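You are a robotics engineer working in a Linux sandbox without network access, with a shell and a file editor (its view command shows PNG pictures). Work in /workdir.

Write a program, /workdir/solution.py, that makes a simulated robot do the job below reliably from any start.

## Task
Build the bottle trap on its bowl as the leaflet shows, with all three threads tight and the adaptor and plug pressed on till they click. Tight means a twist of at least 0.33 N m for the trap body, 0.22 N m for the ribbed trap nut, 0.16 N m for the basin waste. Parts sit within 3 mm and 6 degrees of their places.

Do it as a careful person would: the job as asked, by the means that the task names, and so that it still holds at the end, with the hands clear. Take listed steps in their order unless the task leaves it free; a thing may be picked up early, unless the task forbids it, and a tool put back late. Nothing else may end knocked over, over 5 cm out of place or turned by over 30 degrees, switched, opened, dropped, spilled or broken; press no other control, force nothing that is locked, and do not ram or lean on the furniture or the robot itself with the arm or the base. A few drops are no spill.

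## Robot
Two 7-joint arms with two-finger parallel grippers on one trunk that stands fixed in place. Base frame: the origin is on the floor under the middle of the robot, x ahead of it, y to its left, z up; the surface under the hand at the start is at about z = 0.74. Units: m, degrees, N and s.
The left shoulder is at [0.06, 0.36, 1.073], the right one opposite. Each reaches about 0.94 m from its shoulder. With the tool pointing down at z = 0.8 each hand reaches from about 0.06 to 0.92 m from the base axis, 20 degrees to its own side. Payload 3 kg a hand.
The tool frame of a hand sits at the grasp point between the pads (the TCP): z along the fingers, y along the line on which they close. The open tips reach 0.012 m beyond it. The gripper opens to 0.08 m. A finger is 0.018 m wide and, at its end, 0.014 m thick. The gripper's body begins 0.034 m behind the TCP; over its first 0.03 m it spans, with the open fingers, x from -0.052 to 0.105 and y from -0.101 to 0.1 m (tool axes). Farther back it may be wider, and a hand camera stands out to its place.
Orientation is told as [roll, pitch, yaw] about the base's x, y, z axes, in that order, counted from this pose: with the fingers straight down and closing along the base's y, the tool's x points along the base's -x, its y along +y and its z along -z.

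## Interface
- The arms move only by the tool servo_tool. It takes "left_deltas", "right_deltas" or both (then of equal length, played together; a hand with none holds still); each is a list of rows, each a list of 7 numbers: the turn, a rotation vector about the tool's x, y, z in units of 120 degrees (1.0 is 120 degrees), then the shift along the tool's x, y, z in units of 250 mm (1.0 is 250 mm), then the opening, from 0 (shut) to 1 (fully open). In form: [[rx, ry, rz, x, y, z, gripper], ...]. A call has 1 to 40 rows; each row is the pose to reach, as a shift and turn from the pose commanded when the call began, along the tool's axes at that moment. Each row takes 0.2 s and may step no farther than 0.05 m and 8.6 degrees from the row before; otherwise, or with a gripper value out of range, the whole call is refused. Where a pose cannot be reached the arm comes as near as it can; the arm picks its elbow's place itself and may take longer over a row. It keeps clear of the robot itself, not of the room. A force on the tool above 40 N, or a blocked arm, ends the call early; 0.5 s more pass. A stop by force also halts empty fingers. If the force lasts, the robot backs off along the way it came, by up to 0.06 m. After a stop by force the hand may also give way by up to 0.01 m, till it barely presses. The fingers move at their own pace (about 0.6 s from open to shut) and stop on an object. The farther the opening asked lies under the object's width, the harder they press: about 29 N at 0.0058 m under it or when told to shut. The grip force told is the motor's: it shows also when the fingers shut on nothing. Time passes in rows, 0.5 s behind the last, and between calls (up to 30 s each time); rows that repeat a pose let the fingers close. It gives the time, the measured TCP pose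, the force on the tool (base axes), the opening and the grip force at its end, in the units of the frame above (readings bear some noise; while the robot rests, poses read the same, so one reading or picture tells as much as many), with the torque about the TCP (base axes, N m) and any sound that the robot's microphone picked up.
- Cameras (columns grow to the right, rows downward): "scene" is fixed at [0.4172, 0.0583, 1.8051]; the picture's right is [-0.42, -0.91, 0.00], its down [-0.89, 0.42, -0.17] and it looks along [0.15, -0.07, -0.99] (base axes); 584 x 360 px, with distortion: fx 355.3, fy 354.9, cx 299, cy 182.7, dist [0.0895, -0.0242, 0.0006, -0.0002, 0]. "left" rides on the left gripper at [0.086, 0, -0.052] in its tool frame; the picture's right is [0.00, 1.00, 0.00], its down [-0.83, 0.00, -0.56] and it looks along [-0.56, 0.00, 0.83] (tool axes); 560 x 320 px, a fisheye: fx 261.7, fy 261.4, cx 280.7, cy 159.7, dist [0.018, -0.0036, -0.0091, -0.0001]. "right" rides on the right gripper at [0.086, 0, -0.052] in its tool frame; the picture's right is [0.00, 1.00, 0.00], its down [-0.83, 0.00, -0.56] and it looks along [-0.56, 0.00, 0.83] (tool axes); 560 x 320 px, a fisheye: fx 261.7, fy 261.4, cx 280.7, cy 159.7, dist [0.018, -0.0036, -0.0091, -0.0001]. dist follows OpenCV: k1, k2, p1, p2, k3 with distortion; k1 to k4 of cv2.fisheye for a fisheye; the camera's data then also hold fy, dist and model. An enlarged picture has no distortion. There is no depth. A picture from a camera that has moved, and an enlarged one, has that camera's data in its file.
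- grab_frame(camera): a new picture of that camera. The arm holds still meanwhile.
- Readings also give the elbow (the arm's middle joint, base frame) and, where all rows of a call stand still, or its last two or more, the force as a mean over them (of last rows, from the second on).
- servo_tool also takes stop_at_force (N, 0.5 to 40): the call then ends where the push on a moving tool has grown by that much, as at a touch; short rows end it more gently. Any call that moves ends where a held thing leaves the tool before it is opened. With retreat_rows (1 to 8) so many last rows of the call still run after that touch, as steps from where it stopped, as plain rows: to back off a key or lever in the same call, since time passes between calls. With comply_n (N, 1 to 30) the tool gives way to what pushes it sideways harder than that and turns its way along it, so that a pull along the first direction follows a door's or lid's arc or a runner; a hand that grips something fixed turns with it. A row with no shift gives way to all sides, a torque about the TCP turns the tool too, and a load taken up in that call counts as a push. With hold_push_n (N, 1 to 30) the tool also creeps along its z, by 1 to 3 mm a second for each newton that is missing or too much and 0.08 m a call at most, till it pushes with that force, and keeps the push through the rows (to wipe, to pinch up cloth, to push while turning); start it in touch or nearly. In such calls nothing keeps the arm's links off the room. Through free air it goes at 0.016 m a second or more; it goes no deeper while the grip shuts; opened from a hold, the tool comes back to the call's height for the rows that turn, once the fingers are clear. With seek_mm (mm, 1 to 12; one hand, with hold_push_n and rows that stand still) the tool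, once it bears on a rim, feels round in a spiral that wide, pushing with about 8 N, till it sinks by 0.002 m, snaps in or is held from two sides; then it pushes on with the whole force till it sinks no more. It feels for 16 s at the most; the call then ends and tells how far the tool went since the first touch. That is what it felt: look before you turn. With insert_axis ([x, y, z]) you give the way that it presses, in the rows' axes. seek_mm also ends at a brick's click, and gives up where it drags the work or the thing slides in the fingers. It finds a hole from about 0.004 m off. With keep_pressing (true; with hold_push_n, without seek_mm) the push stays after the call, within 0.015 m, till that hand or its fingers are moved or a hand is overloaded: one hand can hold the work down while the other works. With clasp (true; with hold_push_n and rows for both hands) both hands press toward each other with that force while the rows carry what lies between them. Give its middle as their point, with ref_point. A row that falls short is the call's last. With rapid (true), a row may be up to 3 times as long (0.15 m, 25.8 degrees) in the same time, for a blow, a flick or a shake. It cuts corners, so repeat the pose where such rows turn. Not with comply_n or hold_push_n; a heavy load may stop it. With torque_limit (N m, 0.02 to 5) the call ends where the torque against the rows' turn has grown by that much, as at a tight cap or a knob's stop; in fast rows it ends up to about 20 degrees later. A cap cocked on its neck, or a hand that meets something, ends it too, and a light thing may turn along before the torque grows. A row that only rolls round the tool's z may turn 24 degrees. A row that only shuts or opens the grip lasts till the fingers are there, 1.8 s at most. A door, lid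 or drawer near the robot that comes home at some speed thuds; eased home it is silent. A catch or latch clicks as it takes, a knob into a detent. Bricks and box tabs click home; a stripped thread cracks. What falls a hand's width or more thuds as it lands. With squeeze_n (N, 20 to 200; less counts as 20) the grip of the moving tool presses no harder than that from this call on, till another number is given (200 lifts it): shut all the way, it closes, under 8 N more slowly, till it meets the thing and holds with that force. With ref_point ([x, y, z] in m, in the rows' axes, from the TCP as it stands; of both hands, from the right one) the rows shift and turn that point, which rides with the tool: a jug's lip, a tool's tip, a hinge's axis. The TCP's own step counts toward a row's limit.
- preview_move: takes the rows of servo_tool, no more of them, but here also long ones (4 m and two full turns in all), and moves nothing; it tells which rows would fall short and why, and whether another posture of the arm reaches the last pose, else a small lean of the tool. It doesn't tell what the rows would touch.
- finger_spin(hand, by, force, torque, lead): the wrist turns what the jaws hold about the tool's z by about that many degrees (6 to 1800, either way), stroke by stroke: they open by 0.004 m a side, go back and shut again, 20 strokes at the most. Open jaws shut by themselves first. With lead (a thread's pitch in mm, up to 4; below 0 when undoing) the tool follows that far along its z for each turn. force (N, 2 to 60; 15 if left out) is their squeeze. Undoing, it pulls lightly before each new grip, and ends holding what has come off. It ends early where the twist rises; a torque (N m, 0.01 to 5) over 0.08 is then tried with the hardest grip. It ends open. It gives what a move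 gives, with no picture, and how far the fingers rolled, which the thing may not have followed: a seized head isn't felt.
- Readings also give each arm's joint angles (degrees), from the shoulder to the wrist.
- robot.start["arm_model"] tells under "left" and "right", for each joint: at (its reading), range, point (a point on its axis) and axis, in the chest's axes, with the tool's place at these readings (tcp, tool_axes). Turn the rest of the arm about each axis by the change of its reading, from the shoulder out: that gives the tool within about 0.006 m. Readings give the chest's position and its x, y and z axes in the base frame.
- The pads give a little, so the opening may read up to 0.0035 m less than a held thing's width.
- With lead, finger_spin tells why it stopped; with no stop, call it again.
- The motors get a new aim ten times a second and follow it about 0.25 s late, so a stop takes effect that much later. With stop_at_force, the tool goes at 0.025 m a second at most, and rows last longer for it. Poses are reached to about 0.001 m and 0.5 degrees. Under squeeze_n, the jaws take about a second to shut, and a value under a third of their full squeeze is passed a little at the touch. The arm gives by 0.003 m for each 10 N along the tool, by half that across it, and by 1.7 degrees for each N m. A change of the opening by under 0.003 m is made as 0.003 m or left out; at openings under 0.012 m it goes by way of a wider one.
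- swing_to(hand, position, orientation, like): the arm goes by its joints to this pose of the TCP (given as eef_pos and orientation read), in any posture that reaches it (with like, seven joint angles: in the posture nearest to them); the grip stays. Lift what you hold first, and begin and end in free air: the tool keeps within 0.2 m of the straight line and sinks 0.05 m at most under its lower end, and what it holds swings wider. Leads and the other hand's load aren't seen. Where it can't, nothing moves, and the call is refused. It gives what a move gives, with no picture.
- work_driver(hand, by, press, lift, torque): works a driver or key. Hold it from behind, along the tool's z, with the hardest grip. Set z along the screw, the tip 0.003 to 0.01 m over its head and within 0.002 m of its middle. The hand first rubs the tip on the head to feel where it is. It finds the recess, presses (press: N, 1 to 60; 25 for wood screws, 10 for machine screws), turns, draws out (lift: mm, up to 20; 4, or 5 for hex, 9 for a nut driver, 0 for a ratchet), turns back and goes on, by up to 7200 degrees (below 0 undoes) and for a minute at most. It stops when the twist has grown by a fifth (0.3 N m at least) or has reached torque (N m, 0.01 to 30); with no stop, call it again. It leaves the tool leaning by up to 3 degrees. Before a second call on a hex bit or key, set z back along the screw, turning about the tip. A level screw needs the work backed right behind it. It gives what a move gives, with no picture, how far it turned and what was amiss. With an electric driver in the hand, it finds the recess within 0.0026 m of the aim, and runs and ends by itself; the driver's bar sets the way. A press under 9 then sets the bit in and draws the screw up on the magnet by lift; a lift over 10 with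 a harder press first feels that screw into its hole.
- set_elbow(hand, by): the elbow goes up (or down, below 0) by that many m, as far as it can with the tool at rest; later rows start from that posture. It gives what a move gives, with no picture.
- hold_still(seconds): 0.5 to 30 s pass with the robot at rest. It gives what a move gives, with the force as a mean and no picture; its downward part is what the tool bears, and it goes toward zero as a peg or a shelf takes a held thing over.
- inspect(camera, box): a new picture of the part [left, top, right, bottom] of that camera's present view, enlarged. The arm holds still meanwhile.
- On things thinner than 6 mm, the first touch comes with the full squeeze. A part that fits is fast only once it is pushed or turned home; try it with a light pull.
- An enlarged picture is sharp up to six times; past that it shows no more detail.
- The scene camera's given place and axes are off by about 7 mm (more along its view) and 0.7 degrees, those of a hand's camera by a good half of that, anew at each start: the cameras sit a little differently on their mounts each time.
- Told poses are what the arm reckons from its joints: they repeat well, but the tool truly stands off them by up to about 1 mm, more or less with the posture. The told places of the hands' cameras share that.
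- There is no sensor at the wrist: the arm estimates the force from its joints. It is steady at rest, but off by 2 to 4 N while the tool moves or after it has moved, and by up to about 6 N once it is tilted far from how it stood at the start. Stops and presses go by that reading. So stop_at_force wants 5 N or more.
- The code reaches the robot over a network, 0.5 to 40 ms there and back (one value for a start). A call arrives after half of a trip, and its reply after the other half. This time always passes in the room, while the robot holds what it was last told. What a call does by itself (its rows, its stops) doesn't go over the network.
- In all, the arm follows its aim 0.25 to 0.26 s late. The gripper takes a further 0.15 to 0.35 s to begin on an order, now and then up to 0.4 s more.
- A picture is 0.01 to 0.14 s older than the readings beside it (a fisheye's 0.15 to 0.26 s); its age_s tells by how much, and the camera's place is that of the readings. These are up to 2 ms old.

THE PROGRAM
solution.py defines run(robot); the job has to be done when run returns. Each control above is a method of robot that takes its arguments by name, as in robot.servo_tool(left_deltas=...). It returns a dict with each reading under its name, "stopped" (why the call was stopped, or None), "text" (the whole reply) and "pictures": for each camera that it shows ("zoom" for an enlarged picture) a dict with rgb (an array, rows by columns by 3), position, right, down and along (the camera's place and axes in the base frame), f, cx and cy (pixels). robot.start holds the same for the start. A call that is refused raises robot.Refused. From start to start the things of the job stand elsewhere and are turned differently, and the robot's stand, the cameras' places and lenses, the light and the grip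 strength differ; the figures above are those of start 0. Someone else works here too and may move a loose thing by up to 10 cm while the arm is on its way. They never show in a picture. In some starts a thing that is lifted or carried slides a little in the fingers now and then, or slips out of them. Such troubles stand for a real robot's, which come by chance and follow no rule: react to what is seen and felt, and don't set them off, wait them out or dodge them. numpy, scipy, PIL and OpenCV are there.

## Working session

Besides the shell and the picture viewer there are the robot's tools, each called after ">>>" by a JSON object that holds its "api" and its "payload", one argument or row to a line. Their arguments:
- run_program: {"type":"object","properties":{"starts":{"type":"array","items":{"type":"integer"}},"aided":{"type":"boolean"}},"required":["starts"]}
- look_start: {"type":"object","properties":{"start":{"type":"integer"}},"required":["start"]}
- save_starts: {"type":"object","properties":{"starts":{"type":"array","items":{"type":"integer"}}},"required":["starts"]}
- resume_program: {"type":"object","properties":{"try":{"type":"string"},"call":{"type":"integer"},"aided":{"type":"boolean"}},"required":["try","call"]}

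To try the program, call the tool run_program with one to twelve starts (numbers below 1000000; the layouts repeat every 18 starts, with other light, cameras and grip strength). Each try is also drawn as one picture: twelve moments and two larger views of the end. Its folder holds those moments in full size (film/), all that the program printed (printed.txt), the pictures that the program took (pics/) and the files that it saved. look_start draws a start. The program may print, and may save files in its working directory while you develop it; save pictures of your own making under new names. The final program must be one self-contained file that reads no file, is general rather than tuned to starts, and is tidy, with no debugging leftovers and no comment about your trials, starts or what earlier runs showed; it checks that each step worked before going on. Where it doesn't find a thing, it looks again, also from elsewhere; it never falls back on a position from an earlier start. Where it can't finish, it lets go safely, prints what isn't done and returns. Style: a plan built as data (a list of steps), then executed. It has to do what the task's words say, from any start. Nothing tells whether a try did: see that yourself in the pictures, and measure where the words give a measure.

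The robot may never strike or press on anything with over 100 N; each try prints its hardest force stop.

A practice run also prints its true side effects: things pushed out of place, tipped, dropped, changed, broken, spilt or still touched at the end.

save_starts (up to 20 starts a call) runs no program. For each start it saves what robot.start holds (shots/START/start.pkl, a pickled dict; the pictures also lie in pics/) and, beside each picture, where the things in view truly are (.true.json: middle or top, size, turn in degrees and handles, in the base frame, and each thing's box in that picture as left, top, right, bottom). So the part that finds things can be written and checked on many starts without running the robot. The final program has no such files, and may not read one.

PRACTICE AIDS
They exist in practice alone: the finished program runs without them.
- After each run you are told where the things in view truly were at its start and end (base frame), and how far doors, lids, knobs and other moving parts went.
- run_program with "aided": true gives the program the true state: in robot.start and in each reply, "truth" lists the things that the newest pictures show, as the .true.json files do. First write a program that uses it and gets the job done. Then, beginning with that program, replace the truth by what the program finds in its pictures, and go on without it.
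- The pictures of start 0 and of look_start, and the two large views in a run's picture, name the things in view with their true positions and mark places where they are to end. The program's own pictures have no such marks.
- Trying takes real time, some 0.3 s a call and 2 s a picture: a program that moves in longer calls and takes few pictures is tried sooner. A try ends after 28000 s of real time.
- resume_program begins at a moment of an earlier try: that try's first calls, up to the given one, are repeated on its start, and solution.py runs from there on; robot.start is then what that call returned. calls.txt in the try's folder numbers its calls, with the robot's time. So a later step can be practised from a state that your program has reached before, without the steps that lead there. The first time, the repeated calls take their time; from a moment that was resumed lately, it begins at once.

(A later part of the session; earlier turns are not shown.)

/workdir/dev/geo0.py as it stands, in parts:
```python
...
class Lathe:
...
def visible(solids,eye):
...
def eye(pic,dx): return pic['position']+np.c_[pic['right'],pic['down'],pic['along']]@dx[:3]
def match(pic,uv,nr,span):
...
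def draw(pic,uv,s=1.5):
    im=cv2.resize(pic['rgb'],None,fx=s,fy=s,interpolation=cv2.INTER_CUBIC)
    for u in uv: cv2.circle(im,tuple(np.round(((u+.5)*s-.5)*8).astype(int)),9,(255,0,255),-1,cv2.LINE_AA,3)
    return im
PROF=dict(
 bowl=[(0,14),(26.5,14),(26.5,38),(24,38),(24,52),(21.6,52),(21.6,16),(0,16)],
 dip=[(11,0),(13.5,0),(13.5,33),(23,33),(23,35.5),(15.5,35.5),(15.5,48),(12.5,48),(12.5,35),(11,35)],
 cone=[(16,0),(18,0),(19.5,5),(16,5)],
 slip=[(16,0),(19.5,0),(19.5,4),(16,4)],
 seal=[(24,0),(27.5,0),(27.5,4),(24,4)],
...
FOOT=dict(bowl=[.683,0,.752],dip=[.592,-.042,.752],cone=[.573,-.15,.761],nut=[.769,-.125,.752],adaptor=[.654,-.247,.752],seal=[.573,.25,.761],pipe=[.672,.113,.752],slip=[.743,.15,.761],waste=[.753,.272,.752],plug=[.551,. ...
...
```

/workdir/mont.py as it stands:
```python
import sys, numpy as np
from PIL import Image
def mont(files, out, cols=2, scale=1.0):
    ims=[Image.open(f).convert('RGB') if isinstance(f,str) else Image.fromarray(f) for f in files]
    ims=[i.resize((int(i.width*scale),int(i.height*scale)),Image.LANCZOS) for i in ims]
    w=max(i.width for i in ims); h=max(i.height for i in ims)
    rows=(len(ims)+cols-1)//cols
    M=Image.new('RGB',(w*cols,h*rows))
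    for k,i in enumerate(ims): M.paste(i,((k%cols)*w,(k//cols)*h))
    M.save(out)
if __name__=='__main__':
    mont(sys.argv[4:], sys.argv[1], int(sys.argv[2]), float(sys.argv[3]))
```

>>> {"api": "run_program", "payload": {
  "starts": [0]
}}

```text
start 0: the program ran to its end; ended at 126 s after 91 calls; force stops 0; side effects: none; picture: runs/005_start0/film.png
truly, at the start (base frame, m): bowl seal middle [0.573, 0.25, 0.763], turned -90.0 degrees; dip tube middle [0.592, -0.042, 0.776], turned -77.0 degrees; inlet pipe middle [0.672, 0.113, 0.796], turned -77.0 degrees; cone seal middle [0.573, -0.15, 0.763], turned -90.0 degrees; slip ring middle [0.743, 0.15, 0.763], turned -90.0 degrees; trap body middle [0.637, -0.354, 0.778], turned -26.0 degrees; ribbed trap nut middle [0.769, -0.125, 0.762], turned -84.0 degrees; waste adaptor middle [0.654, -0.247, 0.77], turned 133.0 degrees; basin waste middle [0.753, 0.272, 0.776], turned -96.0 degrees; click plug middle [0.551, 0.383, 0.769], turned 106.0 degrees; trap bowl middle [0.683, 0.0, 0.778], turned -90.0 degrees; bottle trap board middle [0.648, 0.0, 0.759], turned -90.0 degrees
truly, at the end (base frame, m): bowl seal middle [0.573, 0.25, 0.763], turned -90.0 degrees; dip tube middle [0.592, -0.042, 0.776], turned -77.0 degrees; inlet pipe middle [0.672, 0.113, 0.796], turned -77.0 degrees; cone seal middle [0.573, -0.15, 0.763], turned -90.0 degrees; slip ring middle [0.743, 0.15, 0.763], turned -90.0 degrees; trap body middle [0.637, -0.354, 0.778], turned -26.0 degrees; ribbed trap nut middle [0.769, -0.125, 0.762], turned -84.0 degrees; waste adaptor middle [0.654, -0.247, 0.77], turned 133.0 degrees; basin waste middle [0.753, 0.272, 0.776], turned -96.0 degrees; click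 plug middle [0.551, 0.383, 0.769], turned 106.0 degrees; plain green tile middle [0.495, 0.36, 0.557], turned -93.0 degrees; white and blue tile middle [0.495, 0.28, 0.557], turned 1.0 degrees
 None t 79.9 real 1.6
move left -> [0.5723 0.2502 1.0245] err [-0.3  0.2 -0.5] [-0.1  0.  -0.2] w 0.08 gf 0.1 F [-0.7 -0.2 -0.8] T [-0.03, -0.2, -0.18] stop None t 81.8 real 1.4
move left -> [0.5485 0.2925 0.9093] err [ 0.1 -0.  -0.1] [ 0.1 -0.1 -0. ] w 0.08 gf 0.1 F [ 0.7 -0.3  0.1] T [0.18, 0.11, 0.07] stop None t 84.8 real 2.3
move left -> [0.5489 0.2071 0.9093] err [ 0.5 -0.4 -0.1] [ 0.1  0.1 -0.2] w 0.08 gf 0.0 F [ 0.4  0.1 -0.8] T [-0.07, 0.14, -0.07] stop None t 88.9 real 3.3
move left -> [0.5774 0.247  0.9096] err [-27.2 -40.6   0.2] [  0.   -0.3 -84.1] w 0.08 gf 0.0 F [-0.4  0.1 -0.6] T [0.07, -0.22, -0.08] stop None t 92.3 real 3.6
move left -> [0.5235 0.3505 0.9098] err [-0.4  0.5  0.4] [0.3 0.2 0.1] w 0.08 gf 0.1 F [ 1.  -0.9 -0.2] T [0.16, -0.05, -0.15] stop None t 97.2 real 4.1
move left -> [0.5235 0.1503 0.9091] err [-0.4  0.3 -0.3] [0.3 0.2 0.1] w 0.08 gf 0.0 F [ 0.8  0.3 -0.1] T [0.0, 0.07, -0.08] stop None t 99.4 real 1.7
move left -> [0.6039 0.2506 0.9095] err [0.  0.6 0.1] [0.3 0.2 0.2] w 0.08 gf 0.0 F [-0.5 -0.8 -0.8] T [0.06, -0.16, -0.09] stop None t 101.3 real 1.5
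move left -> [0.4729 0.2507 0.9097] err [-1.   0.7  0.3] [0.3 0.2 0.1] w 0.08 gf 0.1 F [ 0.3 -1.3 -0.5] T [0.26, 0.16, -0.02] stop None t 103.3 real 1.4
move left -> [0.6662 0.1131 0.9887] err [ 0.2  0.1 -0.4] [0.1 0.2 0.1] w 0.08 gf 0.0 F [-1.1 -1.1 -0.8] T [0.1, -0.02, -0.08] stop None t 105.8 real 1.7
move left -> [0.6211 0.2019 0.9597] err [-0.   0.8 -0.6] [ 0.5  0.2 -0.1] w 0.08 gf 0.0 F [ 0.7  0.9 -0.8] T [-0.07, -0.01, -0.07] stop None t 108.8 real 2.0
move left -> [0.7366 0.1506 0.9555] err [-0.4  0.6 -0.6] [ 0.1  0.  -0. ] w 0.08 gf 0.0 F [-0.1 -0.5 -1.1] T [0.01, 0.13, -0.08] stop None t 111.7 real 2.0
move left -> [0.6912 0.239  0.9265] err [-0.9  0.9 -0.8] [0.3 0.4 0.1] w 0.08 gf 0.0 F [ 1.3  0.  -0.2] T [0.1, 0.09, -0.15] stop None t 114.6 real 1.7
move left -> [0.7466 0.2722 0.9688] err [-0.4  0.2 -0.3] [ 0.2  0.3 -0.2] w 0.08 gf 0.0 F [-1.2 -0.8 -0.9] T [-0.01, -0.11, 0.06] stop None t 117.6 real 1.8
move left -> [0.7015 0.3604 0.94  ] err [-0.6  0.3 -0.3] [ 0.   0.1 -0. ] w 0.08 gf 0.1 F [ 0.6 -0.1 -0.3] T [0.17, -0.08, -0.01] stop None t 120.5 real 1.8
move left -> [0.5447 0.3834 0.9621] err [-0.3  0.4 -0. ] [ 0.4  0.  -0. ] w 0.08 gf 0.0 F [-0.8  0.3 -0.8] T [-0.04, 0.07, -0.02] stop None t 123.5 real 1.9
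move left -> [0.4997 0.4715 0.9334] err [-0.4  0.4  0.1] [0.3 0.2 0.3] w 0.08 gf 0.1 F [ 0.6 -2.3 -1.2] T [0.4, -0.17, 0.11] stop None t 126.4 real 1.9
```

```bash
cd /workdir; cat > dev/geo1.py <<'EOF'
from geo0 import *
import geo0
PROF.update(pipe=[(13.8,0),(16,0),(16,88),(13.8,88)],
 seal=[(24,0),(26.5,0),(27.7,2),(26.5,4),(24,4),(23.5,2)],
 slip=[(16.2,0),(19.6,0),(19.6,3.5),(16.2,3.5)],
 cone=[(16.2,0),(18.4,0),(19.5,5),(16.2,5)],
 dip=[(10.6,0),(12.7,0),(12.7,32),(23,32),(23,34),(15.8,34),(15.8,48),(12.1,48),(12.1,34),(10.6,34)],
 bowl=[(0,13),(26.4,13),(26.4,40),(23.3,40),(23.3,52),(20.8,52),(20.8,14),(0,14)],
 adaptor=[(13,0),(20.4,0),(20.4,22),(24,22),(24,36),(20,36),(20,22),(13,22)],
 waste=[(17.2,0),(20,0),(20,46),(28.5,46),(28.5,48),(18.7,48),(17.2,43)])
def proj(pic,P,dx):
    R=np.c_[pic['right'],pic['down'],pic['along']]
    pos=pic['position']+R@dx[:3]; R=R@Rot.from_rotvec(dx[3:6]).as_matrix()
    Q=(P-pos)@R
    return Q[:,:2]/Q[:,2:]*pic['f']*(1+dx[6])+[pic['cx'],pic['cy']]
pics=[p for r in ('004','005') for p in pickle.load(open(f'/workdir/runs/{r}_start0/pics.pkl','rb')) if p[0]!='body']
cal={'left':np.zeros(7),'right':np.zeros(7)}; prof={k:np.array(v,float) for k,v in PROF.items()}; foot={k:np.array(v) for k,v in FOOT.items()}
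def ok(p):
    u=proj(p[2],foot[p[0]][None]+[0,0,prof[p[0]][:,1].max()/2000],np.zeros(7))[0]; return 120<u[0]<440 and 120<u[1]<440
pics=[p for p in pics if ok(p)]; print(len(pics))
for side in cal:
    obs=[]
    for n,sd,pic,_,_ in pics:
        if sd!=side: continue
        P,T,I=visible([Lathe(prof[n])],eye(pic,cal[side])-foot[n]); P=P+foot[n]
        uv=proj(pic,P,cal[sd]); t=proj(pic,P+T*1e-4,cal[sd])-uv; t/=np.linalg.norm(t,axis=1)[:,None]; nr=t[:,::-1]*[1,-1]
        img=cv2.GaussianBlur(pic['rgb'].astype(np.float32),(0,0),2); gx=cv2.Sobel(img,-1,1,0)/8; gy=cv2.Sobel(img,-1,0,1)/8
        best=(0,); c=uv.mean(0)
        for sc in (1,1.02,1.04,1.06):
          for du in range(-10,31,2):
            for dv in range(-30,31,2):
                q=np.clip(np.round(c+(uv-c)*sc+[du,dv]).astype(int),0,559)
                g=np.linalg.norm(gx[q[:,1],q[:,0]]*nr[:,:1]+gy[q[:,1],q[:,0]]*nr[:,1:],axis=1); s=np.minimum(g,12).mean()
                if s>best[0]: best=(s,du,dv,sc)
        obs.append((pic,P[::20],(c+(uv-c)*best[3]+best[1:3])[::20]))
    cal[side]=least_squares(lambda x: np.r_[np.concatenate([(proj(a,b,x)-c).ravel() for a,b,c in obs])/3,x/([.004]*3+[.007]*3+[.02])],np.zeros(7),loss='soft_l1').x
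print(cal)
from scipy.sparse import lil_matrix
for span in (5,4,4,3,3):
    obs=[]
    for n,sd,pic,_,_ in pics:
        P,T,I=visible([Lathe(prof[n])],eye(pic,cal[sd])-foot[n]); P=P+foot[n]
        uv=proj(pic,P,cal[sd]); t=proj(pic,P+T*1e-4,cal[sd])-uv; t/=np.linalg.norm(t,axis=1)[:,None]; nr=t[:,::-1]*[1,-1]
        if span<5 : uv=proj(pic,P+sh[len(obs)],cal[sd])
        off,w=match(pic,uv,nr,span); obs.append((n,sd,pic,I[::2],(uv+nr*off[:,None])[::2],nr[::2],w[::2]))
    names=list(prof)
    def unpack(x):
        c={'left':x[:7]/1000,'right':x[7:14]/1000}; k=14; pr={};ft={}
        for n in names:
            m=prof[n].size; pr[n]=x[k:k+m].reshape(-1,2); k+=m; ft[n]=x[k:k+3]/1000; k+=3
        return c,pr,ft,x[k:].reshape(-1,3)/1000
    x0=np.concatenate([cal['left']*1000,cal['right']*1000]+[np.r_[prof[n].ravel(),foot[n]*1000] for n in names]+[np.zeros(3*len(obs)) if span==5 else sh.ravel()*1000])
    def res(x):
        c,pr,ft,sh=unpack(x); out=[]
        for j,(n,sd,pic,I,q,nr,w) in enumerate(obs):
            rz=(pr[n][I[:,0].astype(int)]*(1-I[:,2:3])+pr[n][I[:,1].astype(int)]*I[:,2:3])/1000
            P=np.c_[rz[:,0]*np.cos(I[:,3]),rz[:,0]*np.sin(I[:,3]),rz[:,1]]+ft[n]+sh[j]
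            out.append(((proj(pic,P,c[sd])-q)*nr).sum(1)*w)
        for n in names:
            p0=np.array(PROF[n],float); out.append((pr[n]-p0).ravel()*0.5); out.append((ft[n]-FOOT[n])*1000*[1,1,1]); out.append([pr[n][1,1]*3-p0[1,1]*3])
            for k in range(len(p0)):
                for a in (0,1):
                    if p0[k,a]==p0[k-1,a]: out.append([(pr[n][k,a]-pr[n][k-1,a])*5])
        out.append(sh.ravel()*1000*2)
        return np.concatenate(out)
    nim=sum(len(o[3]) for o in obs)
    def res2(x):
        r=res(x); a=r[:nim]; r[:nim]=np.sign(a)*np.sqrt(np.log1p(a*a)); return r
    x=least_squares(res2,x0,max_nfev=6).x
    cal,prof,foot,sh=unpack(x)
np.set_printoptions(suppress=True,linewidth=200)
print({k:np.round(v*1000,1) for k,v in cal.items()}); print(np.round(sh*1000,1).T)
for n in names: print(n,np.round(foot[n],4),[tuple(v) for v in np.round(prof[n],1).tolist()])
pickle.dump((cal,prof,foot),open('/workdir/dev/geo1.pkl','wb'))
ims=[]
for j,(n,sd,pic,_,_) in enumerate(pics):
    P,T,I=visible([Lathe(prof[n])],eye(pic,cal[sd])-foot[n]); ims.append(draw(pic,proj(pic,P+foot[n]+sh[j],cal[sd]),1)[30:530,60:500])
mont(ims[20:],'/workdir/view/a.png',9,.5)
EOF
cd dev; time python3 geo1.py
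```

```text
60
{'left': array([-0.00057631,  0.0013465 ,  0.00703234,  0.00888687, -0.00139491,
        0.00027087,  0.01688126]), 'right': array([-0.00311369,  0.00205637, -0.00755954, -0.00380948,  0.00095978,
       -0.00345471,  0.05055323])}
{'left': array([-1.6,  1.5, 11.3, 10.5,  1.6, -0.4, -0.6]), 'right': array([-3.1,  3.1,  1.7,  2.1, -0. , -3.3,  6.2])}
[[-0.1  0.1  0.2 -0.2 -0.1 -0.   0.2 -0.1 -0.1 -0.2  0.3  0.1  0.2  0.1  0.3 -0.1  0.   0.2  0.1 -0.2 -0.2 -0.1 -0.1 -0.1 -0.3 -0.1 -0.2  0.2 -0.1  0.4  0.6  0.2 -0.1  0.1 -0.3  0.3  0.1 -0.1  0.2
   0.1  0.2 -0.1  0.2 -0.2 -0.5  0.2  0.1  0.3 -0.2 -0.3 -0.3  0.3 -0.4  0.2 -0.3  0.1 -0.5  0.4 -0.1  0.3]
 [-0.2 -0.3 -0.  -0.  -0.   0.  -0.3 -0.6  0.2 -0.2  0.1  0.3 -0.   0.2 -0.1  0.2 -0.1  0.6  0.3  0.  -0.1  0.   0.2  0.2  0.4  0.1  0.2 -0.3 -0.  -0.8  0.3 -0.3  0.9 -0.4  0.1 -0.1  1.2 -0.3 -0.1
   0.1  0.1 -0.1 -0.1 -0.2 -0.1  0.   0.1  0.1 -0.3  0.4 -0.3 -0.2 -0.3  0.  -0.4  0.2 -0.5 -0.1 -0.1 -0.2]
 [ 0.4 -0.2  0.1 -0.1  0.3  0.4  0.4  0.   0.6 -0.2  0.5 -0.1  0.   0.1  0.6 -0.   0.3 -0.   0.3  0.1 -0.3  0.2  0.2 -0.1 -0.3 -0.2  0.   0.1 -0.1  0.1 -0.3 -0.2 -0.  -0.1 -0.  -0.1 -0.3 -0.  -0.2
  -0.3  0.   0.6  0.1 -1.9  0.3  0.2  0.1  0.   0.3  0.1  0.3 -0.2  0.  -0.  -0.5 -0.   0.4 -0.5 -0.2 -0.1]]
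bowl [ 0.683  -0.0002  0.7521] [(-0.0, 13.1), (26.9, 13.1), (27.0, 39.2), (23.9, 39.4), (24.0, 50.7), (21.3, 51.0), (21.4, 13.9), (-0.0, 13.9)]
dip [ 0.5921 -0.0422  0.7517] [(10.9, 0.0), (13.0, 0.0), (13.0, 31.9), (23.4, 31.9), (23.4, 33.8), (15.9, 33.6), (15.9, 47.4), (12.4, 47.5), (12.5, 34.2), (10.8, 34.1)]
cone [ 0.5729 -0.1505  0.7608] [(16.1, 0.9), (18.7, -0.0), (19.9, 4.5), (16.3, 4.6)]
slip [0.743  0.1496 0.7612] [(16.1, 0.8), (20.0, 0.0), (20.0, 3.0), (16.3, 2.8)]
seal [0.5733 0.2496 0.7621] [(23.7, 0.1), (27.6, 0.3), (28.1, 1.0), (28.1, 1.0), (24.2, 1.3), (23.7, 0.1)]
nut [ 0.7695 -0.1248  0.752 ] [(20.5, 0.3), (24.4, 0.1), (24.3, 18.2), (16.2, 19.0), (16.3, 16.8), (20.5, 16.8)]
adaptor [ 0.654  -0.2472  0.7516] [(13.2, -0.0), (20.7, 0.0), (20.2, 21.9), (24.4, 22.2), (24.3, 35.6), (20.0, 34.6), (20.2, 21.9), (13.1, 21.7)]
pipe [0.672  0.1126 0.7524] [(13.9, 0.1), (16.0, 0.1), (16.0, 86.7), (13.9, 87.3)]
waste [0.7532 0.2715 0.7526] [(17.6, 0.0), (20.1, 0.2), (20.2, 45.8), (28.9, 45.8), (29.0, 47.4), (18.9, 47.4), (17.7, 41.0)]
plug [0.551  0.3826 0.7526] [(0.0, 0.2), (6.1, 0.2), (6.1, 23.2), (26.0, 23.2), (26.0, 30.2), (23.5, 32.8), (0.0, 32.8)]
real	1m5.983s
user	1m13.385s
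sys	0m1.157s
```

```bash
cd /workdir; cat > dev/geo2.py <<'EOF'
from geo0 import *
np.set_printoptions(suppress=True,linewidth=200)
cal=pickle.load(open('/workdir/dev/geo1.pkl','rb'))[0]['right'][:6]
cal[2]+=0.0015
pics=[p for r in ('004','005') for p in pickle.load(open(f'/workdir/runs/{r}_start0/pics.pkl','rb')) if p[0]=='body']
P0=[np.array([(24.5,0),(28,0),(28,13),(26.7,13),(26.7,52),(19.5,60),(19.5,76),(16.5,76),(16.5,58),(24.5,50)],float),
    np.array([(13.5,20),(16.5,20),(16.5,44),(20.5,44),(20.5,56),(16.5,56),(16.5,44.1),(13.5,44.1)],float)]
prof=[p.copy() for p in P0]; zo=36.
a=np.radians(-26); X=np.array([np.cos(a),np.sin(a),0]); Z=np.array([X[1],-X[0],0]); R=np.c_[X,np.cross(Z,X),Z]
o=np.array([.637,-.354,.778])-X*.014-Z*.038
RO=np.array([[0,0,1],[0,1,0],[-1,0,0]],float)
def solids(): return [Lathe(prof[0]),Lathe(prof[1],(0,0,zo),RO)]
for span in (25,18,12,9,7,5,4,3,3):
    obs=[]
    for n,sd,pic,_,_ in pics:
        P,T,I=visible(solids(),(eye(pic,cal)-o)@R); P=P@R.T+o; T=T@R.T
        uv=proj(pic,P,cal); t=proj(pic,P+T*1e-4,cal)-uv; t/=np.linalg.norm(t,axis=1)[:,None]; nr=t[:,::-1]*[1,-1]
        off,w=match(pic,uv,nr,span); obs.append((pic,I,uv+nr*off[:,None],nr,w))
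    def unpack(x): return o+x[:3]/1000,R@Rot.from_rotvec(x[3:6]/50).as_matrix(),x[6],[x[7:27].reshape(-1,2),x[27:].reshape(-1,2)]
    def res(x):
        o2,R2,z2,pr=unpack(x); out=[]
        for pic,I,q,nr,w in obs:
            al=np.vstack(pr); k=(I[:,4]*10).astype(int)
            rz=(al[I[:,0].astype(int)+k]*(1-I[:,2:3])+al[I[:,1].astype(int)+k]*I[:,2:3])/1000
            P=np.c_[rz[:,0]*np.cos(I[:,3]),rz[:,0]*np.sin(I[:,3]),rz[:,1]]
            P[k>0]=P[k>0]@RO.T+[0,0,z2/1000]
            r=((proj(pic,P@R2.T+o2,cal)-q)*nr).sum(1)*w; out.append(np.sign(r)*np.sqrt(np.log1p((r/span*3)**2)))
        for p,p0 in zip(pr,P0):
            out.append((p-p0).ravel()*(0.5 if span<15 else 3))
            for k in range(len(p0)):
                for a in (0,1):
                    if p0[k,a]==p0[k-1,a]: out.append([(p[k,a]-p[k-1,a])*5])
        out.append([pr[0][1,1]*10])
        return np.concatenate(out)
    x=least_squares(res,np.r_[np.zeros(6),zo,prof[0].ravel(),prof[1].ravel()],max_nfev=10).x
    o,R,zo,prof=unpack(x)
print(o,R,zo,[[tuple(v) for v in np.round(p,1).tolist()] for p in prof])
ims=[]
for n,sd,pic,_,_ in pics[3:]:
    P,T,I=visible(solids(),(eye(pic,cal)-o)@R); ims.append(draw(pic,proj(pic,P@R.T+o,cal),1))
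mont(ims,'/workdir/view/a.png',3,.9)
mont([f'/workdir/shots/{s}/pics/000_scene.png' for s in range(18)],'/workdir/view/b.png',4,.85)
EOF
cd dev; time python3 geo2.py
```

```text
[ 0.64116835 -0.31437578  0.78030097] [[ 0.88945551  0.13375586 -0.43701059]
 [-0.42755418 -0.09426759 -0.8990612 ]
 [-0.16145064  0.98652065 -0.02665895]] 34.998166024012 [[(25.5, 0.2), (28.2, -0.0), (28.4, 14.3), (27.5, 14.2), (27.5, 51.8), (20.1, 59.7), (19.8, 75.7), (17.3, 75.7), (17.4, 58.2), (25.5, 50.6)], [(11.3, 17.3), (18.4, 17.4), (18.8, 42.0), (19.0, 41.9), (19.1, 55.9), (19.0, 55.9), (19.0, 41.8), (11.6, 40.8)]]
real	0m11.748s
user	0m17.441s
sys	0m0.198s
```

View /workdir/view/a.png

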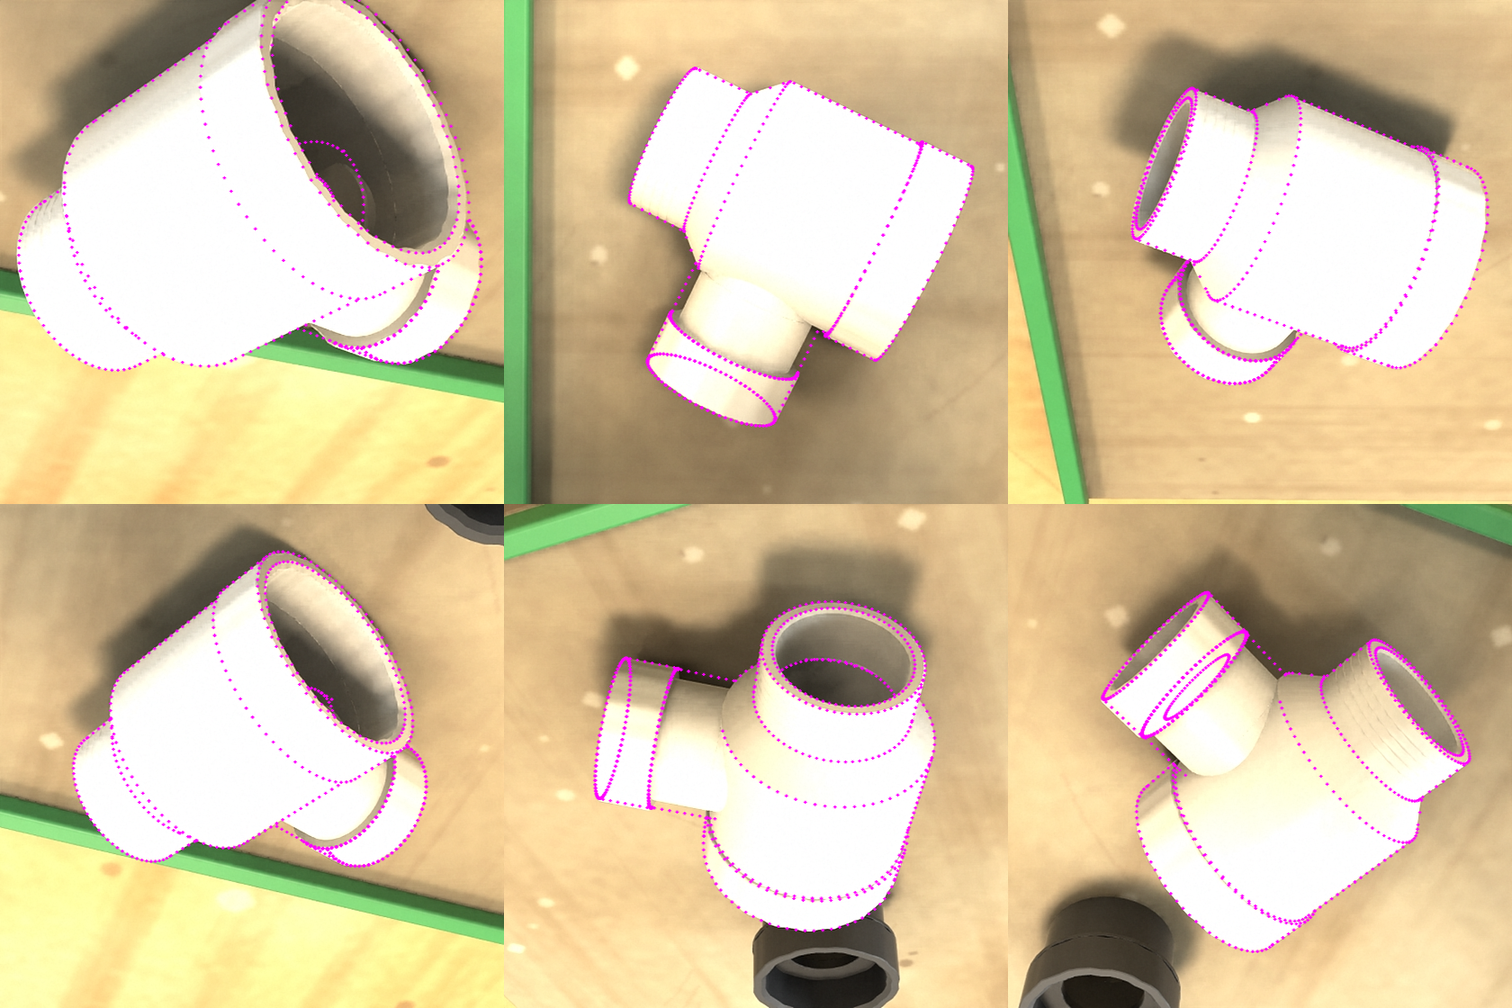

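View /workdir/view/b.png

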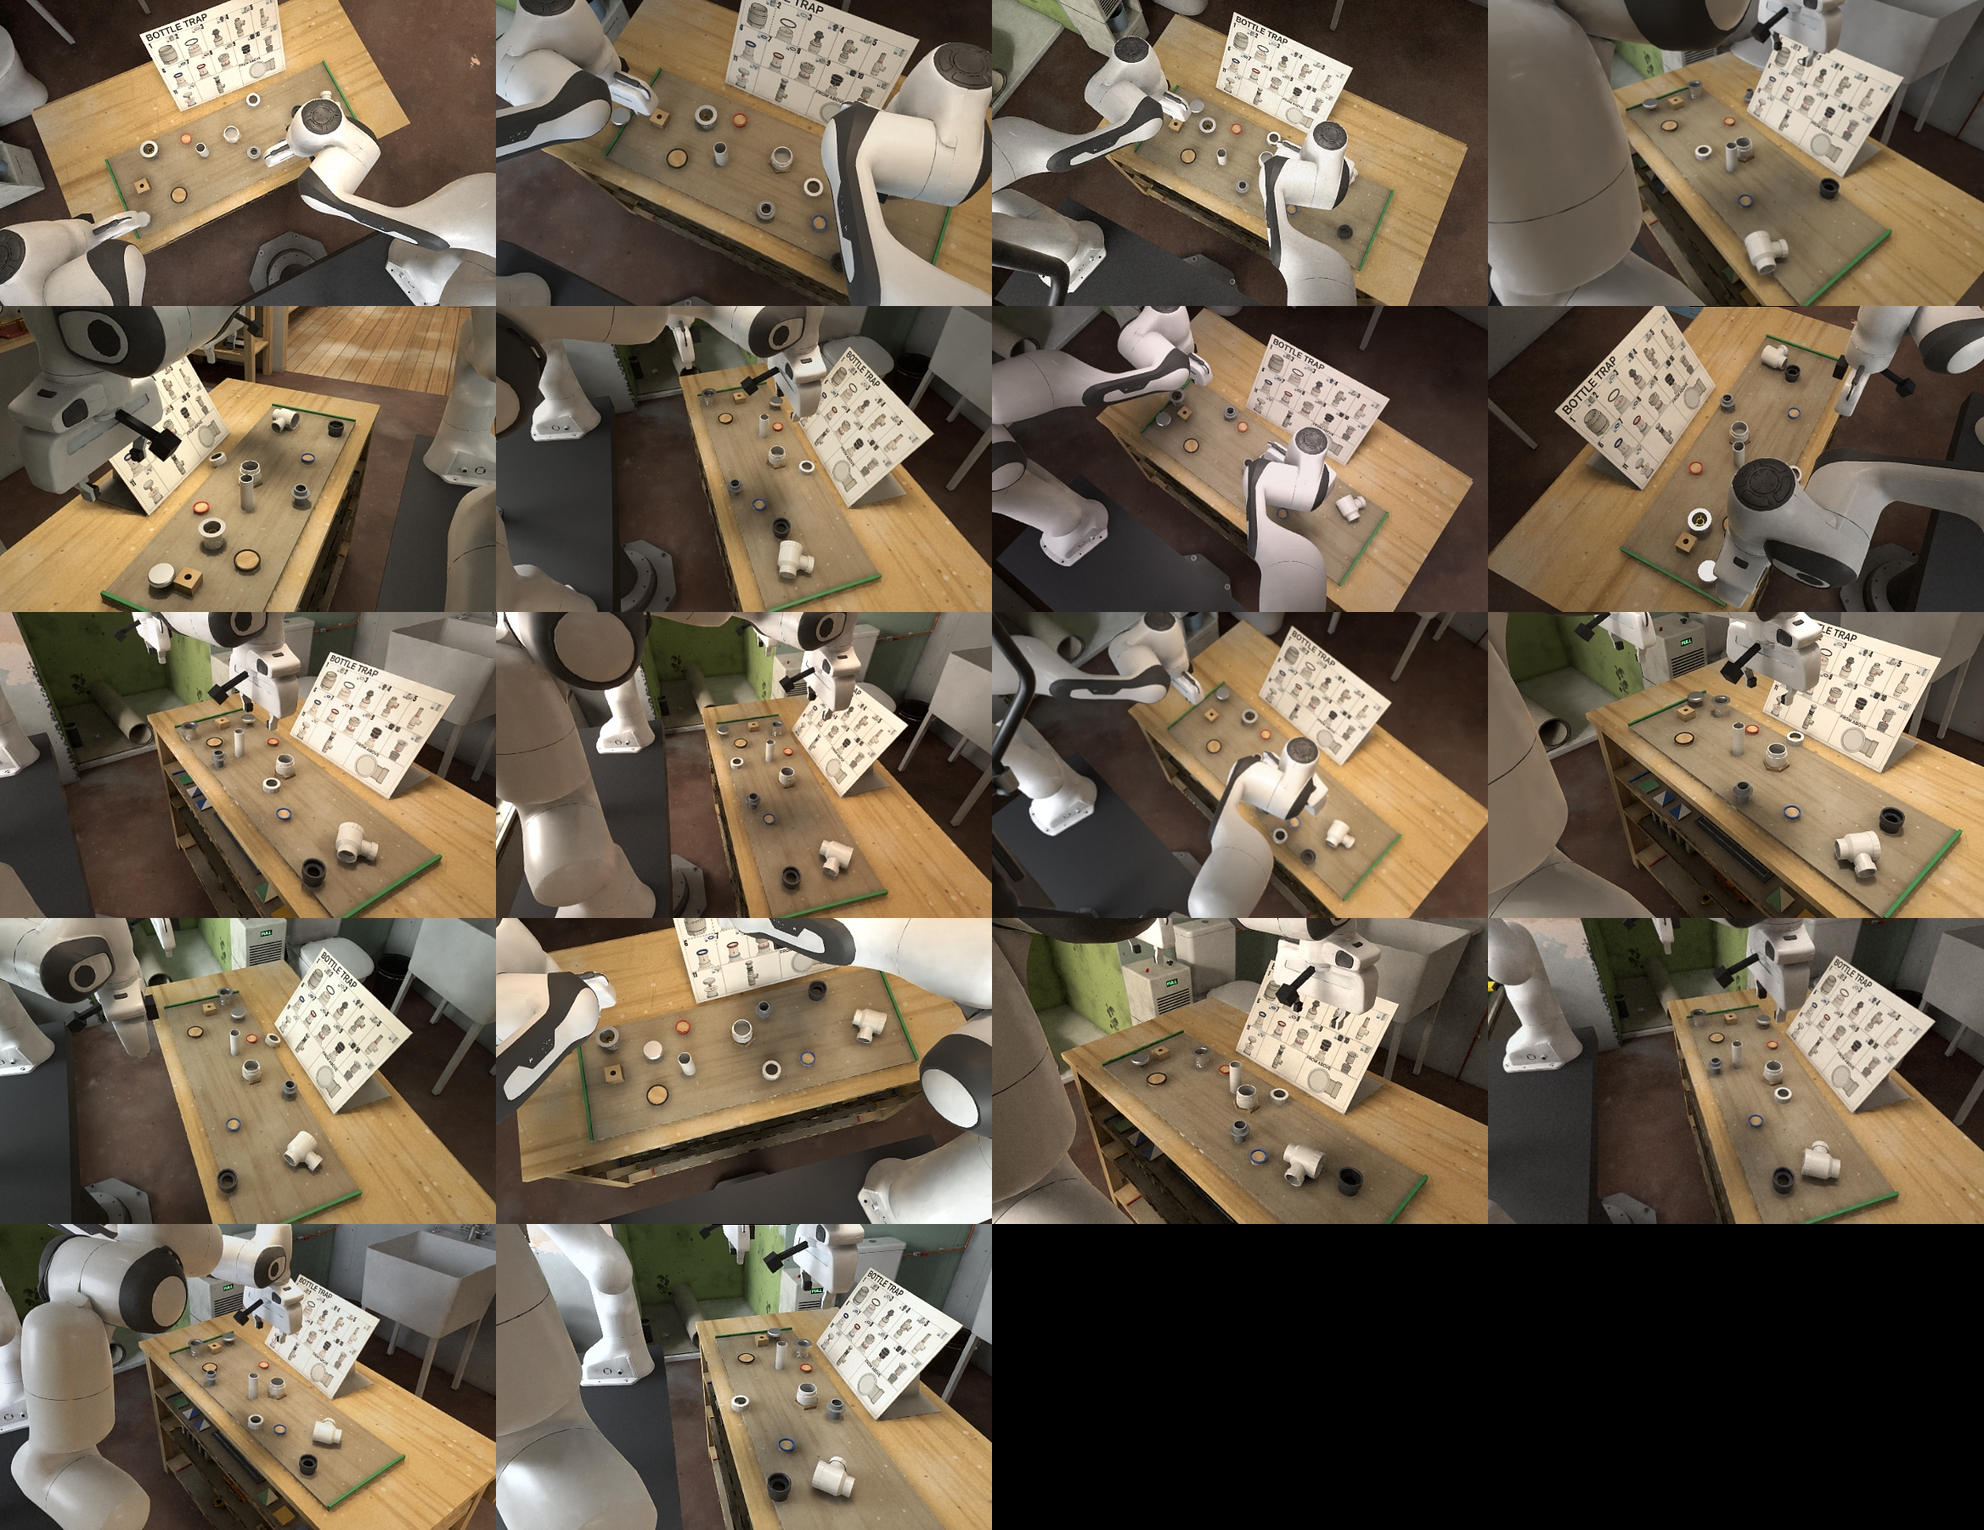

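```bash
cd /workdir
cat > base1.py <<'EOF'
import time, pickle
import numpy as np
from scipy.spatial.transform import Rotation as Rot
np.set_printoptions(suppress=True, linewidth=200)
R0 = np.diag([-1.0, 1.0, -1.0])
def rpy(o): return Rot.from_euler('xyz', o, degrees=True).as_matrix() @ R0
def to_rpy(R): return Rot.from_matrix(R @ R0).as_euler('xyz', degrees=True)
def extra(r):
    return ' | '.join(l for l in r['text'].split('\n') if not l.startswith(('left_','right_','clock','chest','left joints','right joints')))
class Arm:
    def __init__(s, robot, side):
        s.robot, s.side = robot, side
        s.take(robot.start); s.grip = min(1.0, s.width/0.08)
        if robot.start[side+'_gripper_force'] > 3: s.grip = 0
    def take(s, r):
        s.r = r
        s.p = np.array(r[s.side+'_eef_pos']); s.R = rpy(r[s.side+'_orientation']); s.width = r[s.side+'_width']
        s.F = np.array(r[s.side+'_contact_force']); s.q = np.array(r[s.side+'_joint angles'])
    def log(s, tag, r, p=None):
        s.take(r)
        print(f"{tag} {s.side[0]} {np.round(s.p,4)} {r[s.side+'_orientation']}" + (f" e{np.round((s.p-p)*1000,1)}" if p is not None else '') + f" w{s.width} g{r[s.side+'_gripper_force']} F{s.F} T{r[s.side+'_torque']} t{r['clock']} {extra(r)}")
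    def rows(s, p, R, grip, step=0.04, ang=8.0, hold=0):
        d = s.R.T @ (np.array(p) - s.p); w = Rot.from_matrix(s.R.T @ R).as_rotvec(degrees=True)
        n = max(1, int(np.ceil(max(np.linalg.norm(d)/step, np.linalg.norm(w)/ang))))
        rows = [[*(w*k/n/120), *(d*k/n/0.25), grip] for k in range(1, n+1)]
        return [[float(x) for x in r] for r in rows + [rows[-1]]*hold]
    def move(s, p=None, R=None, w=None, step=0.04, ang=8.0, hold=0, tag='mv', **kw):
        p = s.p if p is None else np.array(p, float); R = s.R if R is None else R
        if w is not None: s.grip = w/0.08
        rows = s.rows(p, R, s.grip, step, ang, hold)
        if len(rows) > 40:
            a = Rot.from_matrix(s.R.T @ R).as_rotvec()
            s.move((s.p+p)/2, s.R @ Rot.from_rotvec(a/2).as_matrix(), None, step, ang, **kw)
            return s.move(p, R, None, step, ang, hold, **kw)
        r = s.robot.servo_tool(**{s.side+'_deltas': rows}, **kw)
        s.log(tag, r, p)
        return r
    def fine(s, p, R=None, tol=0.00025, **kw):
        R = s.R if R is None else R
        s.move(p, R, **kw)
        for _ in range(3):
            if np.linalg.norm(s.p-p) < tol: break
            s.move(p, R, tag=' fine')
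    def spin(s, **kw):
        r = s.robot.finger_spin(hand=s.side, **kw); s.log('spin', r); s.grip = min(1, s.width/0.08); return r
CAM_P = np.array([0.086, 0, -0.052]); CAM_A = np.array([-0.5630, 0, 0.8265])
def view_pose(target, dist, R):
    return np.array(target) - R @ (CAM_P + CAM_A*dist)
def shot(A, c, rad=0.045):
    Q = A.R.T @ (np.array(c) - A.p) - CAM_P
    X = np.array([Q[1], Q @ [-0.8265,0,-0.563], Q @ CAM_A]); th = np.arctan2(np.hypot(X[0],X[1]), X[2])
    uv = X[:2]/max(1e-9,np.hypot(X[0],X[1]))*th*261.7 + [280.7,159.7]
    h = min(158, max(47, 261.7*rad/np.linalg.norm(Q))); uv = np.clip(uv, h, [560-h, 320-h])
    return A.robot.inspect(camera=A.side, box=[int(uv[0]-h), int(uv[1]-h), int(uv[0]+h), int(uv[1]+h)])
def truth(r, *names):
    for t in r.get('truth', []):
        if t['name'] in names: print('   TRUE', t['name'], t['centre'], 'yaw', t['yaw'], 'tilt', t['tilt'], t['foot_top_z'], t['size'])
D = rpy([0,0,0])
BOWL = np.array([0.683, 0, 0])
def at(xy, z): return np.array([xy[0], xy[1], z])
EOF
cat base1.py - > solution.py <<'EOF'
def run(robot):
    R = Arm(robot, 'right'); L = Arm(robot, 'left')
    Rw = rpy([0,-30,60])
    R.move(view_pose(at(BOWL,.81), .33, Rw), Rw)
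    s = [0.573,0.25]
    L.move(at(s,.85), D, w=.068)
    L.fine(at(s,.7725), D)
    shot(L, at(s,.763))
    for w in (.058,.054,.051):
        L.move(w=w, hold=3, tag='grip')
    shot(L, at(s,.763))
    L.move(at(s,.80), D, step=.01)
    truth(shot(L, L.p-[0,0,.01]), 'bowl seal')
    L.move(at(s,.87), D)
    L.move(at(BOWL,.87), D)
    L.fine(at(BOWL,.822), D)
    truth(shot(L, L.p-[0,0,.01]), 'bowl seal'); shot(R, at(BOWL,.80))
    L.move(at(BOWL,.8045), D, step=.003, stop_at_force=6)
    truth(shot(L, L.p-[0,0,.01]), 'bowl seal'); shot(R, at(BOWL,.80))
    L.move(w=.066, hold=3)
    L.move(at(BOWL,.87), D)
    truth(shot(L, at(BOWL,.80)), 'bowl seal'); shot(R, at(BOWL,.80))
EOF
```

```text
(no output)
```

>>> {"api": "run_program", "payload": {
  "starts": [0],
  "aided": true
}}

```text
start 0: the program ran to its end; ended at 24 s after 28 calls; force stops 0; side effects: none; picture: runs/006_start0/film.png
truly, at the start (base frame, m): bowl seal middle [0.573, 0.25, 0.763], turned -90.0 degrees; dip tube middle [0.592, -0.042, 0.776], turned -77.0 degrees; inlet pipe middle [0.672, 0.113, 0.796], turned -77.0 degrees; cone seal middle [0.573, -0.15, 0.763], turned -90.0 degrees; slip ring middle [0.743, 0.15, 0.763], turned -90.0 degrees; trap body middle [0.637, -0.354, 0.778], turned -26.0 degrees; ribbed trap nut middle [0.769, -0.125, 0.762], turned -84.0 degrees; waste adaptor middle [0.654, -0.247, 0.77], turned 133.0 degrees; basin waste middle [0.753, 0.272, 0.776], turned -96.0 degrees; click plug middle [0.551, 0.383, 0.769], turned 106.0 degrees; trap bowl middle [0.683, 0.0, 0.778], turned -90.0 degrees; bottle trap board middle [0.648, 0.0, 0.759], turned -90.0 degrees
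truly, at the end (base frame, m): bowl seal middle [0.573, 0.251, 0.763], turned -90.0 degrees; dip tube middle [0.592, -0.042, 0.776], turned -77.0 degrees; inlet pipe middle [0.672, 0.113, 0.796], turned -77.0 degrees; cone seal middle [0.573, -0.15, 0.763], turned -90.0 degrees; slip ring middle [0.743, 0.15, 0.763], turned -90.0 degrees; trap body middle [0.637, -0.354, 0.778], turned -26.0 degrees; ribbed trap nut middle [0.769, -0.125, 0.762], turned -84.0 degrees; waste adaptor middle [0.654, -0.247, 0.77], turned 133.0 degrees; basin waste middle [0.753, 0.272, 0.776], turned -96.0 degrees; click plug middle [0.551, 0.383, 0.769], turned 106.0 degrees; trap bowl middle [0.683, 0.0, 0.778], turned -90.0 degrees; bottle trap board middle [0.648, 0.0, 0.759], turned -90.0 degrees; bottle trap leaflet middle [0.936, -0.086, 0.873], turned -93.0 degrees
truly, parts that move: bench leaf turns from 0 (shut) to 90 (open) degrees: -0 at the start, -0 to -0 on the way, -0 at the end
0 F[-0.5  0.1  0.6] T[0.11, -0.13, -0.19] t5.3 
 fine l [0.5735 0.2503 0.7714] [0.0, -0.1, 0.0] e[ 0.5  0.3 -1.1] w0.0681 g0.1 F[-0.8  1.   0.4] T[-0.06, -0.25, 0.17] t6.0 
 fine l [0.573  0.2495 0.7723] [0.0, -0.1, 0.0] e[ 0.  -0.5 -0.2] w0.0681 g0.0 F[-0.6  0.9 -0.4] T[-0.16, -0.15, 0.0] t6.8 
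 fine l [0.5721 0.2499 0.7734] [0.0, -0.1, 0.0] e[-0.9 -0.1  0.9] w0.0681 g0.0 F[-0.4  0.7 -0.4] T[0.08, -0.1, 0.01] t7.5 
grip l [0.5726 0.2506 0.7733] [0.0, 0.0, 0.0] e[ 0.5  0.7 -0.1] w0.058 g0.0 F[-0.1  0.  -0.2] T[0.15, -0.25, 0.01] t9.2 
grip l [0.5726 0.2505 0.7734] [0.0, 0.0, 0.0] e[ 0.  -0.1  0.1] w0.0547 g3.1 F[-0.3  0.   0. ] T[0.16, -0.22, 0.01] t11.0 
grip l [0.5726 0.2505 0.7734] [0.0, 0.0, 0.0] e[0. 0. 0.] w0.0545 g16.1 F[-0.4  0.1  0. ] T[0.16, -0.23, 0.0] t12.8 
mv l [0.5728 0.2502 0.7917] [0.0, -0.1, 0.0] e[-0.2  0.2 -8.3] w0.0488 g0.2 F[-1.  -0.6 -0.8] T[0.16, -0.04, -0.11] t13.6 stopped in row 3 (left hand): the held thing left the tool; the commanded pose is now the measured one
   TRUE bowl seal [0.573, 0.251, 0.764] yaw -90.0 tilt 3 [0.761, 0.767] [0.055, 0.055, 0.004]
mv l [0.5726 0.2503 0.8698] [0.0, -0.1, 0.0] e[-0.4  0.3 -0.2] w0.0517 g0.1 F[ 0.5  0.  -0.3] T[-0.02, -0.01, -0.18] t15.0 
mv l [ 0.6832 -0.0004  0.8705] [0.1, 0.1, 0.0] e[ 0.2 -0.4  0.5] w0.0517 g0.0 F[-0.8 -0.6  0.3] T[-0.01, -0.1, -0.01] t16.9 
mv l [0.6827 0.0001 0.8219] [0.0, -0.1, 0.0] e[-0.3  0.1 -0.1] w0.0517 g0.0 F[-0.1 -0.6  0. ] T[0.16, -0.14, 0.09] t17.8 
 fine l [ 0.6833 -0.0001  0.8212] [0.0, -0.1, 0.0] e[ 0.3 -0.1 -0.8] w0.0517 g0.0 F[-0.8 -0.9  0.3] T[0.02, 0.02, 0.07] t18.6 
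 fine l [ 0.6835 -0.0001  0.8228] [-0.1, -0.1, 0.0] e[ 0.5 -0.1  0.8] w0.0517 g0.0 F[-0.2 -1.2  0.5] T[0.07, -0.02, 0.06] t19.3 
 fine l [0.6825 0.0004 0.8214] [0.2, 0.4, 0.0] e[-0.5  0.4 -0.6] w0.0517 g0.1 F[-0.3  0.1 -0.1] T[-0.04, -0.15, -0.03] t20.0 
   TRUE bowl seal [0.573, 0.251, 0.763] yaw -90.0 tilt 0 [0.761, 0.765] [0.055, 0.055, 0.004]
mv l [ 0.6826 -0.0006  0.8047] [0.0, -0.1, 0.0] e[-0.4 -0.6  0.2] w0.0517 g0.1 F[0.2 0.6 0.8] T[-0.03, 0.0, 0.24] t21.8 
   TRUE bowl seal [0.573, 0.251, 0.763] yaw -90.0 tilt 0 [0.761, 0.765] [0.055, 0.055, 0.004]
mv l [ 0.6826 -0.0006  0.8046] [0.0, -0.1, 0.0] e[ 0.   0.  -0.1] w0.0658 g0.1 F[0.1 0.5 0.6] T[-0.03, 0.0, 0.26] t23.5 
mv l [0.6827 0.0007 0.8695] [0.0, -0.1, 0.0] e[-0.3  0.7 -0.5] w0.0658 g0.0 F[ 0.6 -1.  -0.9] T[0.27, -0.21, -0.01] t24.4 
   TRUE bowl seal [0.573, 0.251, 0.763] yaw -90.0 tilt 0 [0.761, 0.765] [0.055, 0.055, 0.004]
```

```bash
cd /workdir; python3 mont.py view/a.png 3 0.8 $(ls runs/006_start0/pics/*zoom.png | head -3)
cat base1.py - > solution.py <<'EOF'
def run(robot):
    L = Arm(robot, 'left')
    c = L.p.copy(); cR = L.R.copy()
    def cmd(p, n=1, hold=0, tag=''):
        nonlocal c
        d = cR.T @ (np.array(p)-c)
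        rows = [[0,0,0,*[float(x) for x in d*k/n/.25],1.0] for k in range(1,n+1)]
        r = robot.servo_tool(left_deltas=rows+[rows[-1]]*hold); c = np.array(p); L.take(r)
        print(tag, np.round((c-[.683,0,.85])*1000,1), 'err', np.round((L.p-c)*1000,1), r['left_orientation'], L.F)
    def still(t):
        r = robot.hold_still(seconds=t); L.take(r); print('   still', np.round((L.p-c)*1000,1), r['left_orientation'], L.F)
    cmd([.683,0,.87], 14); still(1); still(3)
    cmd([.683,0,.85], 2); still(1); still(3)
    for k in range(6): cmd(c+[.0003,0,0])
    for k in range(6): cmd(c-[0,.0003,0], hold=3)
    for k in range(3): cmd(c+[0,0,0], hold=3)
    for k in range(4): cmd(c-[0,0,.002], 4, hold=3)
    for k in range(4): cmd(c+[0,0,.002], 10); still(1)
EOF
```

```text
(no output)
```

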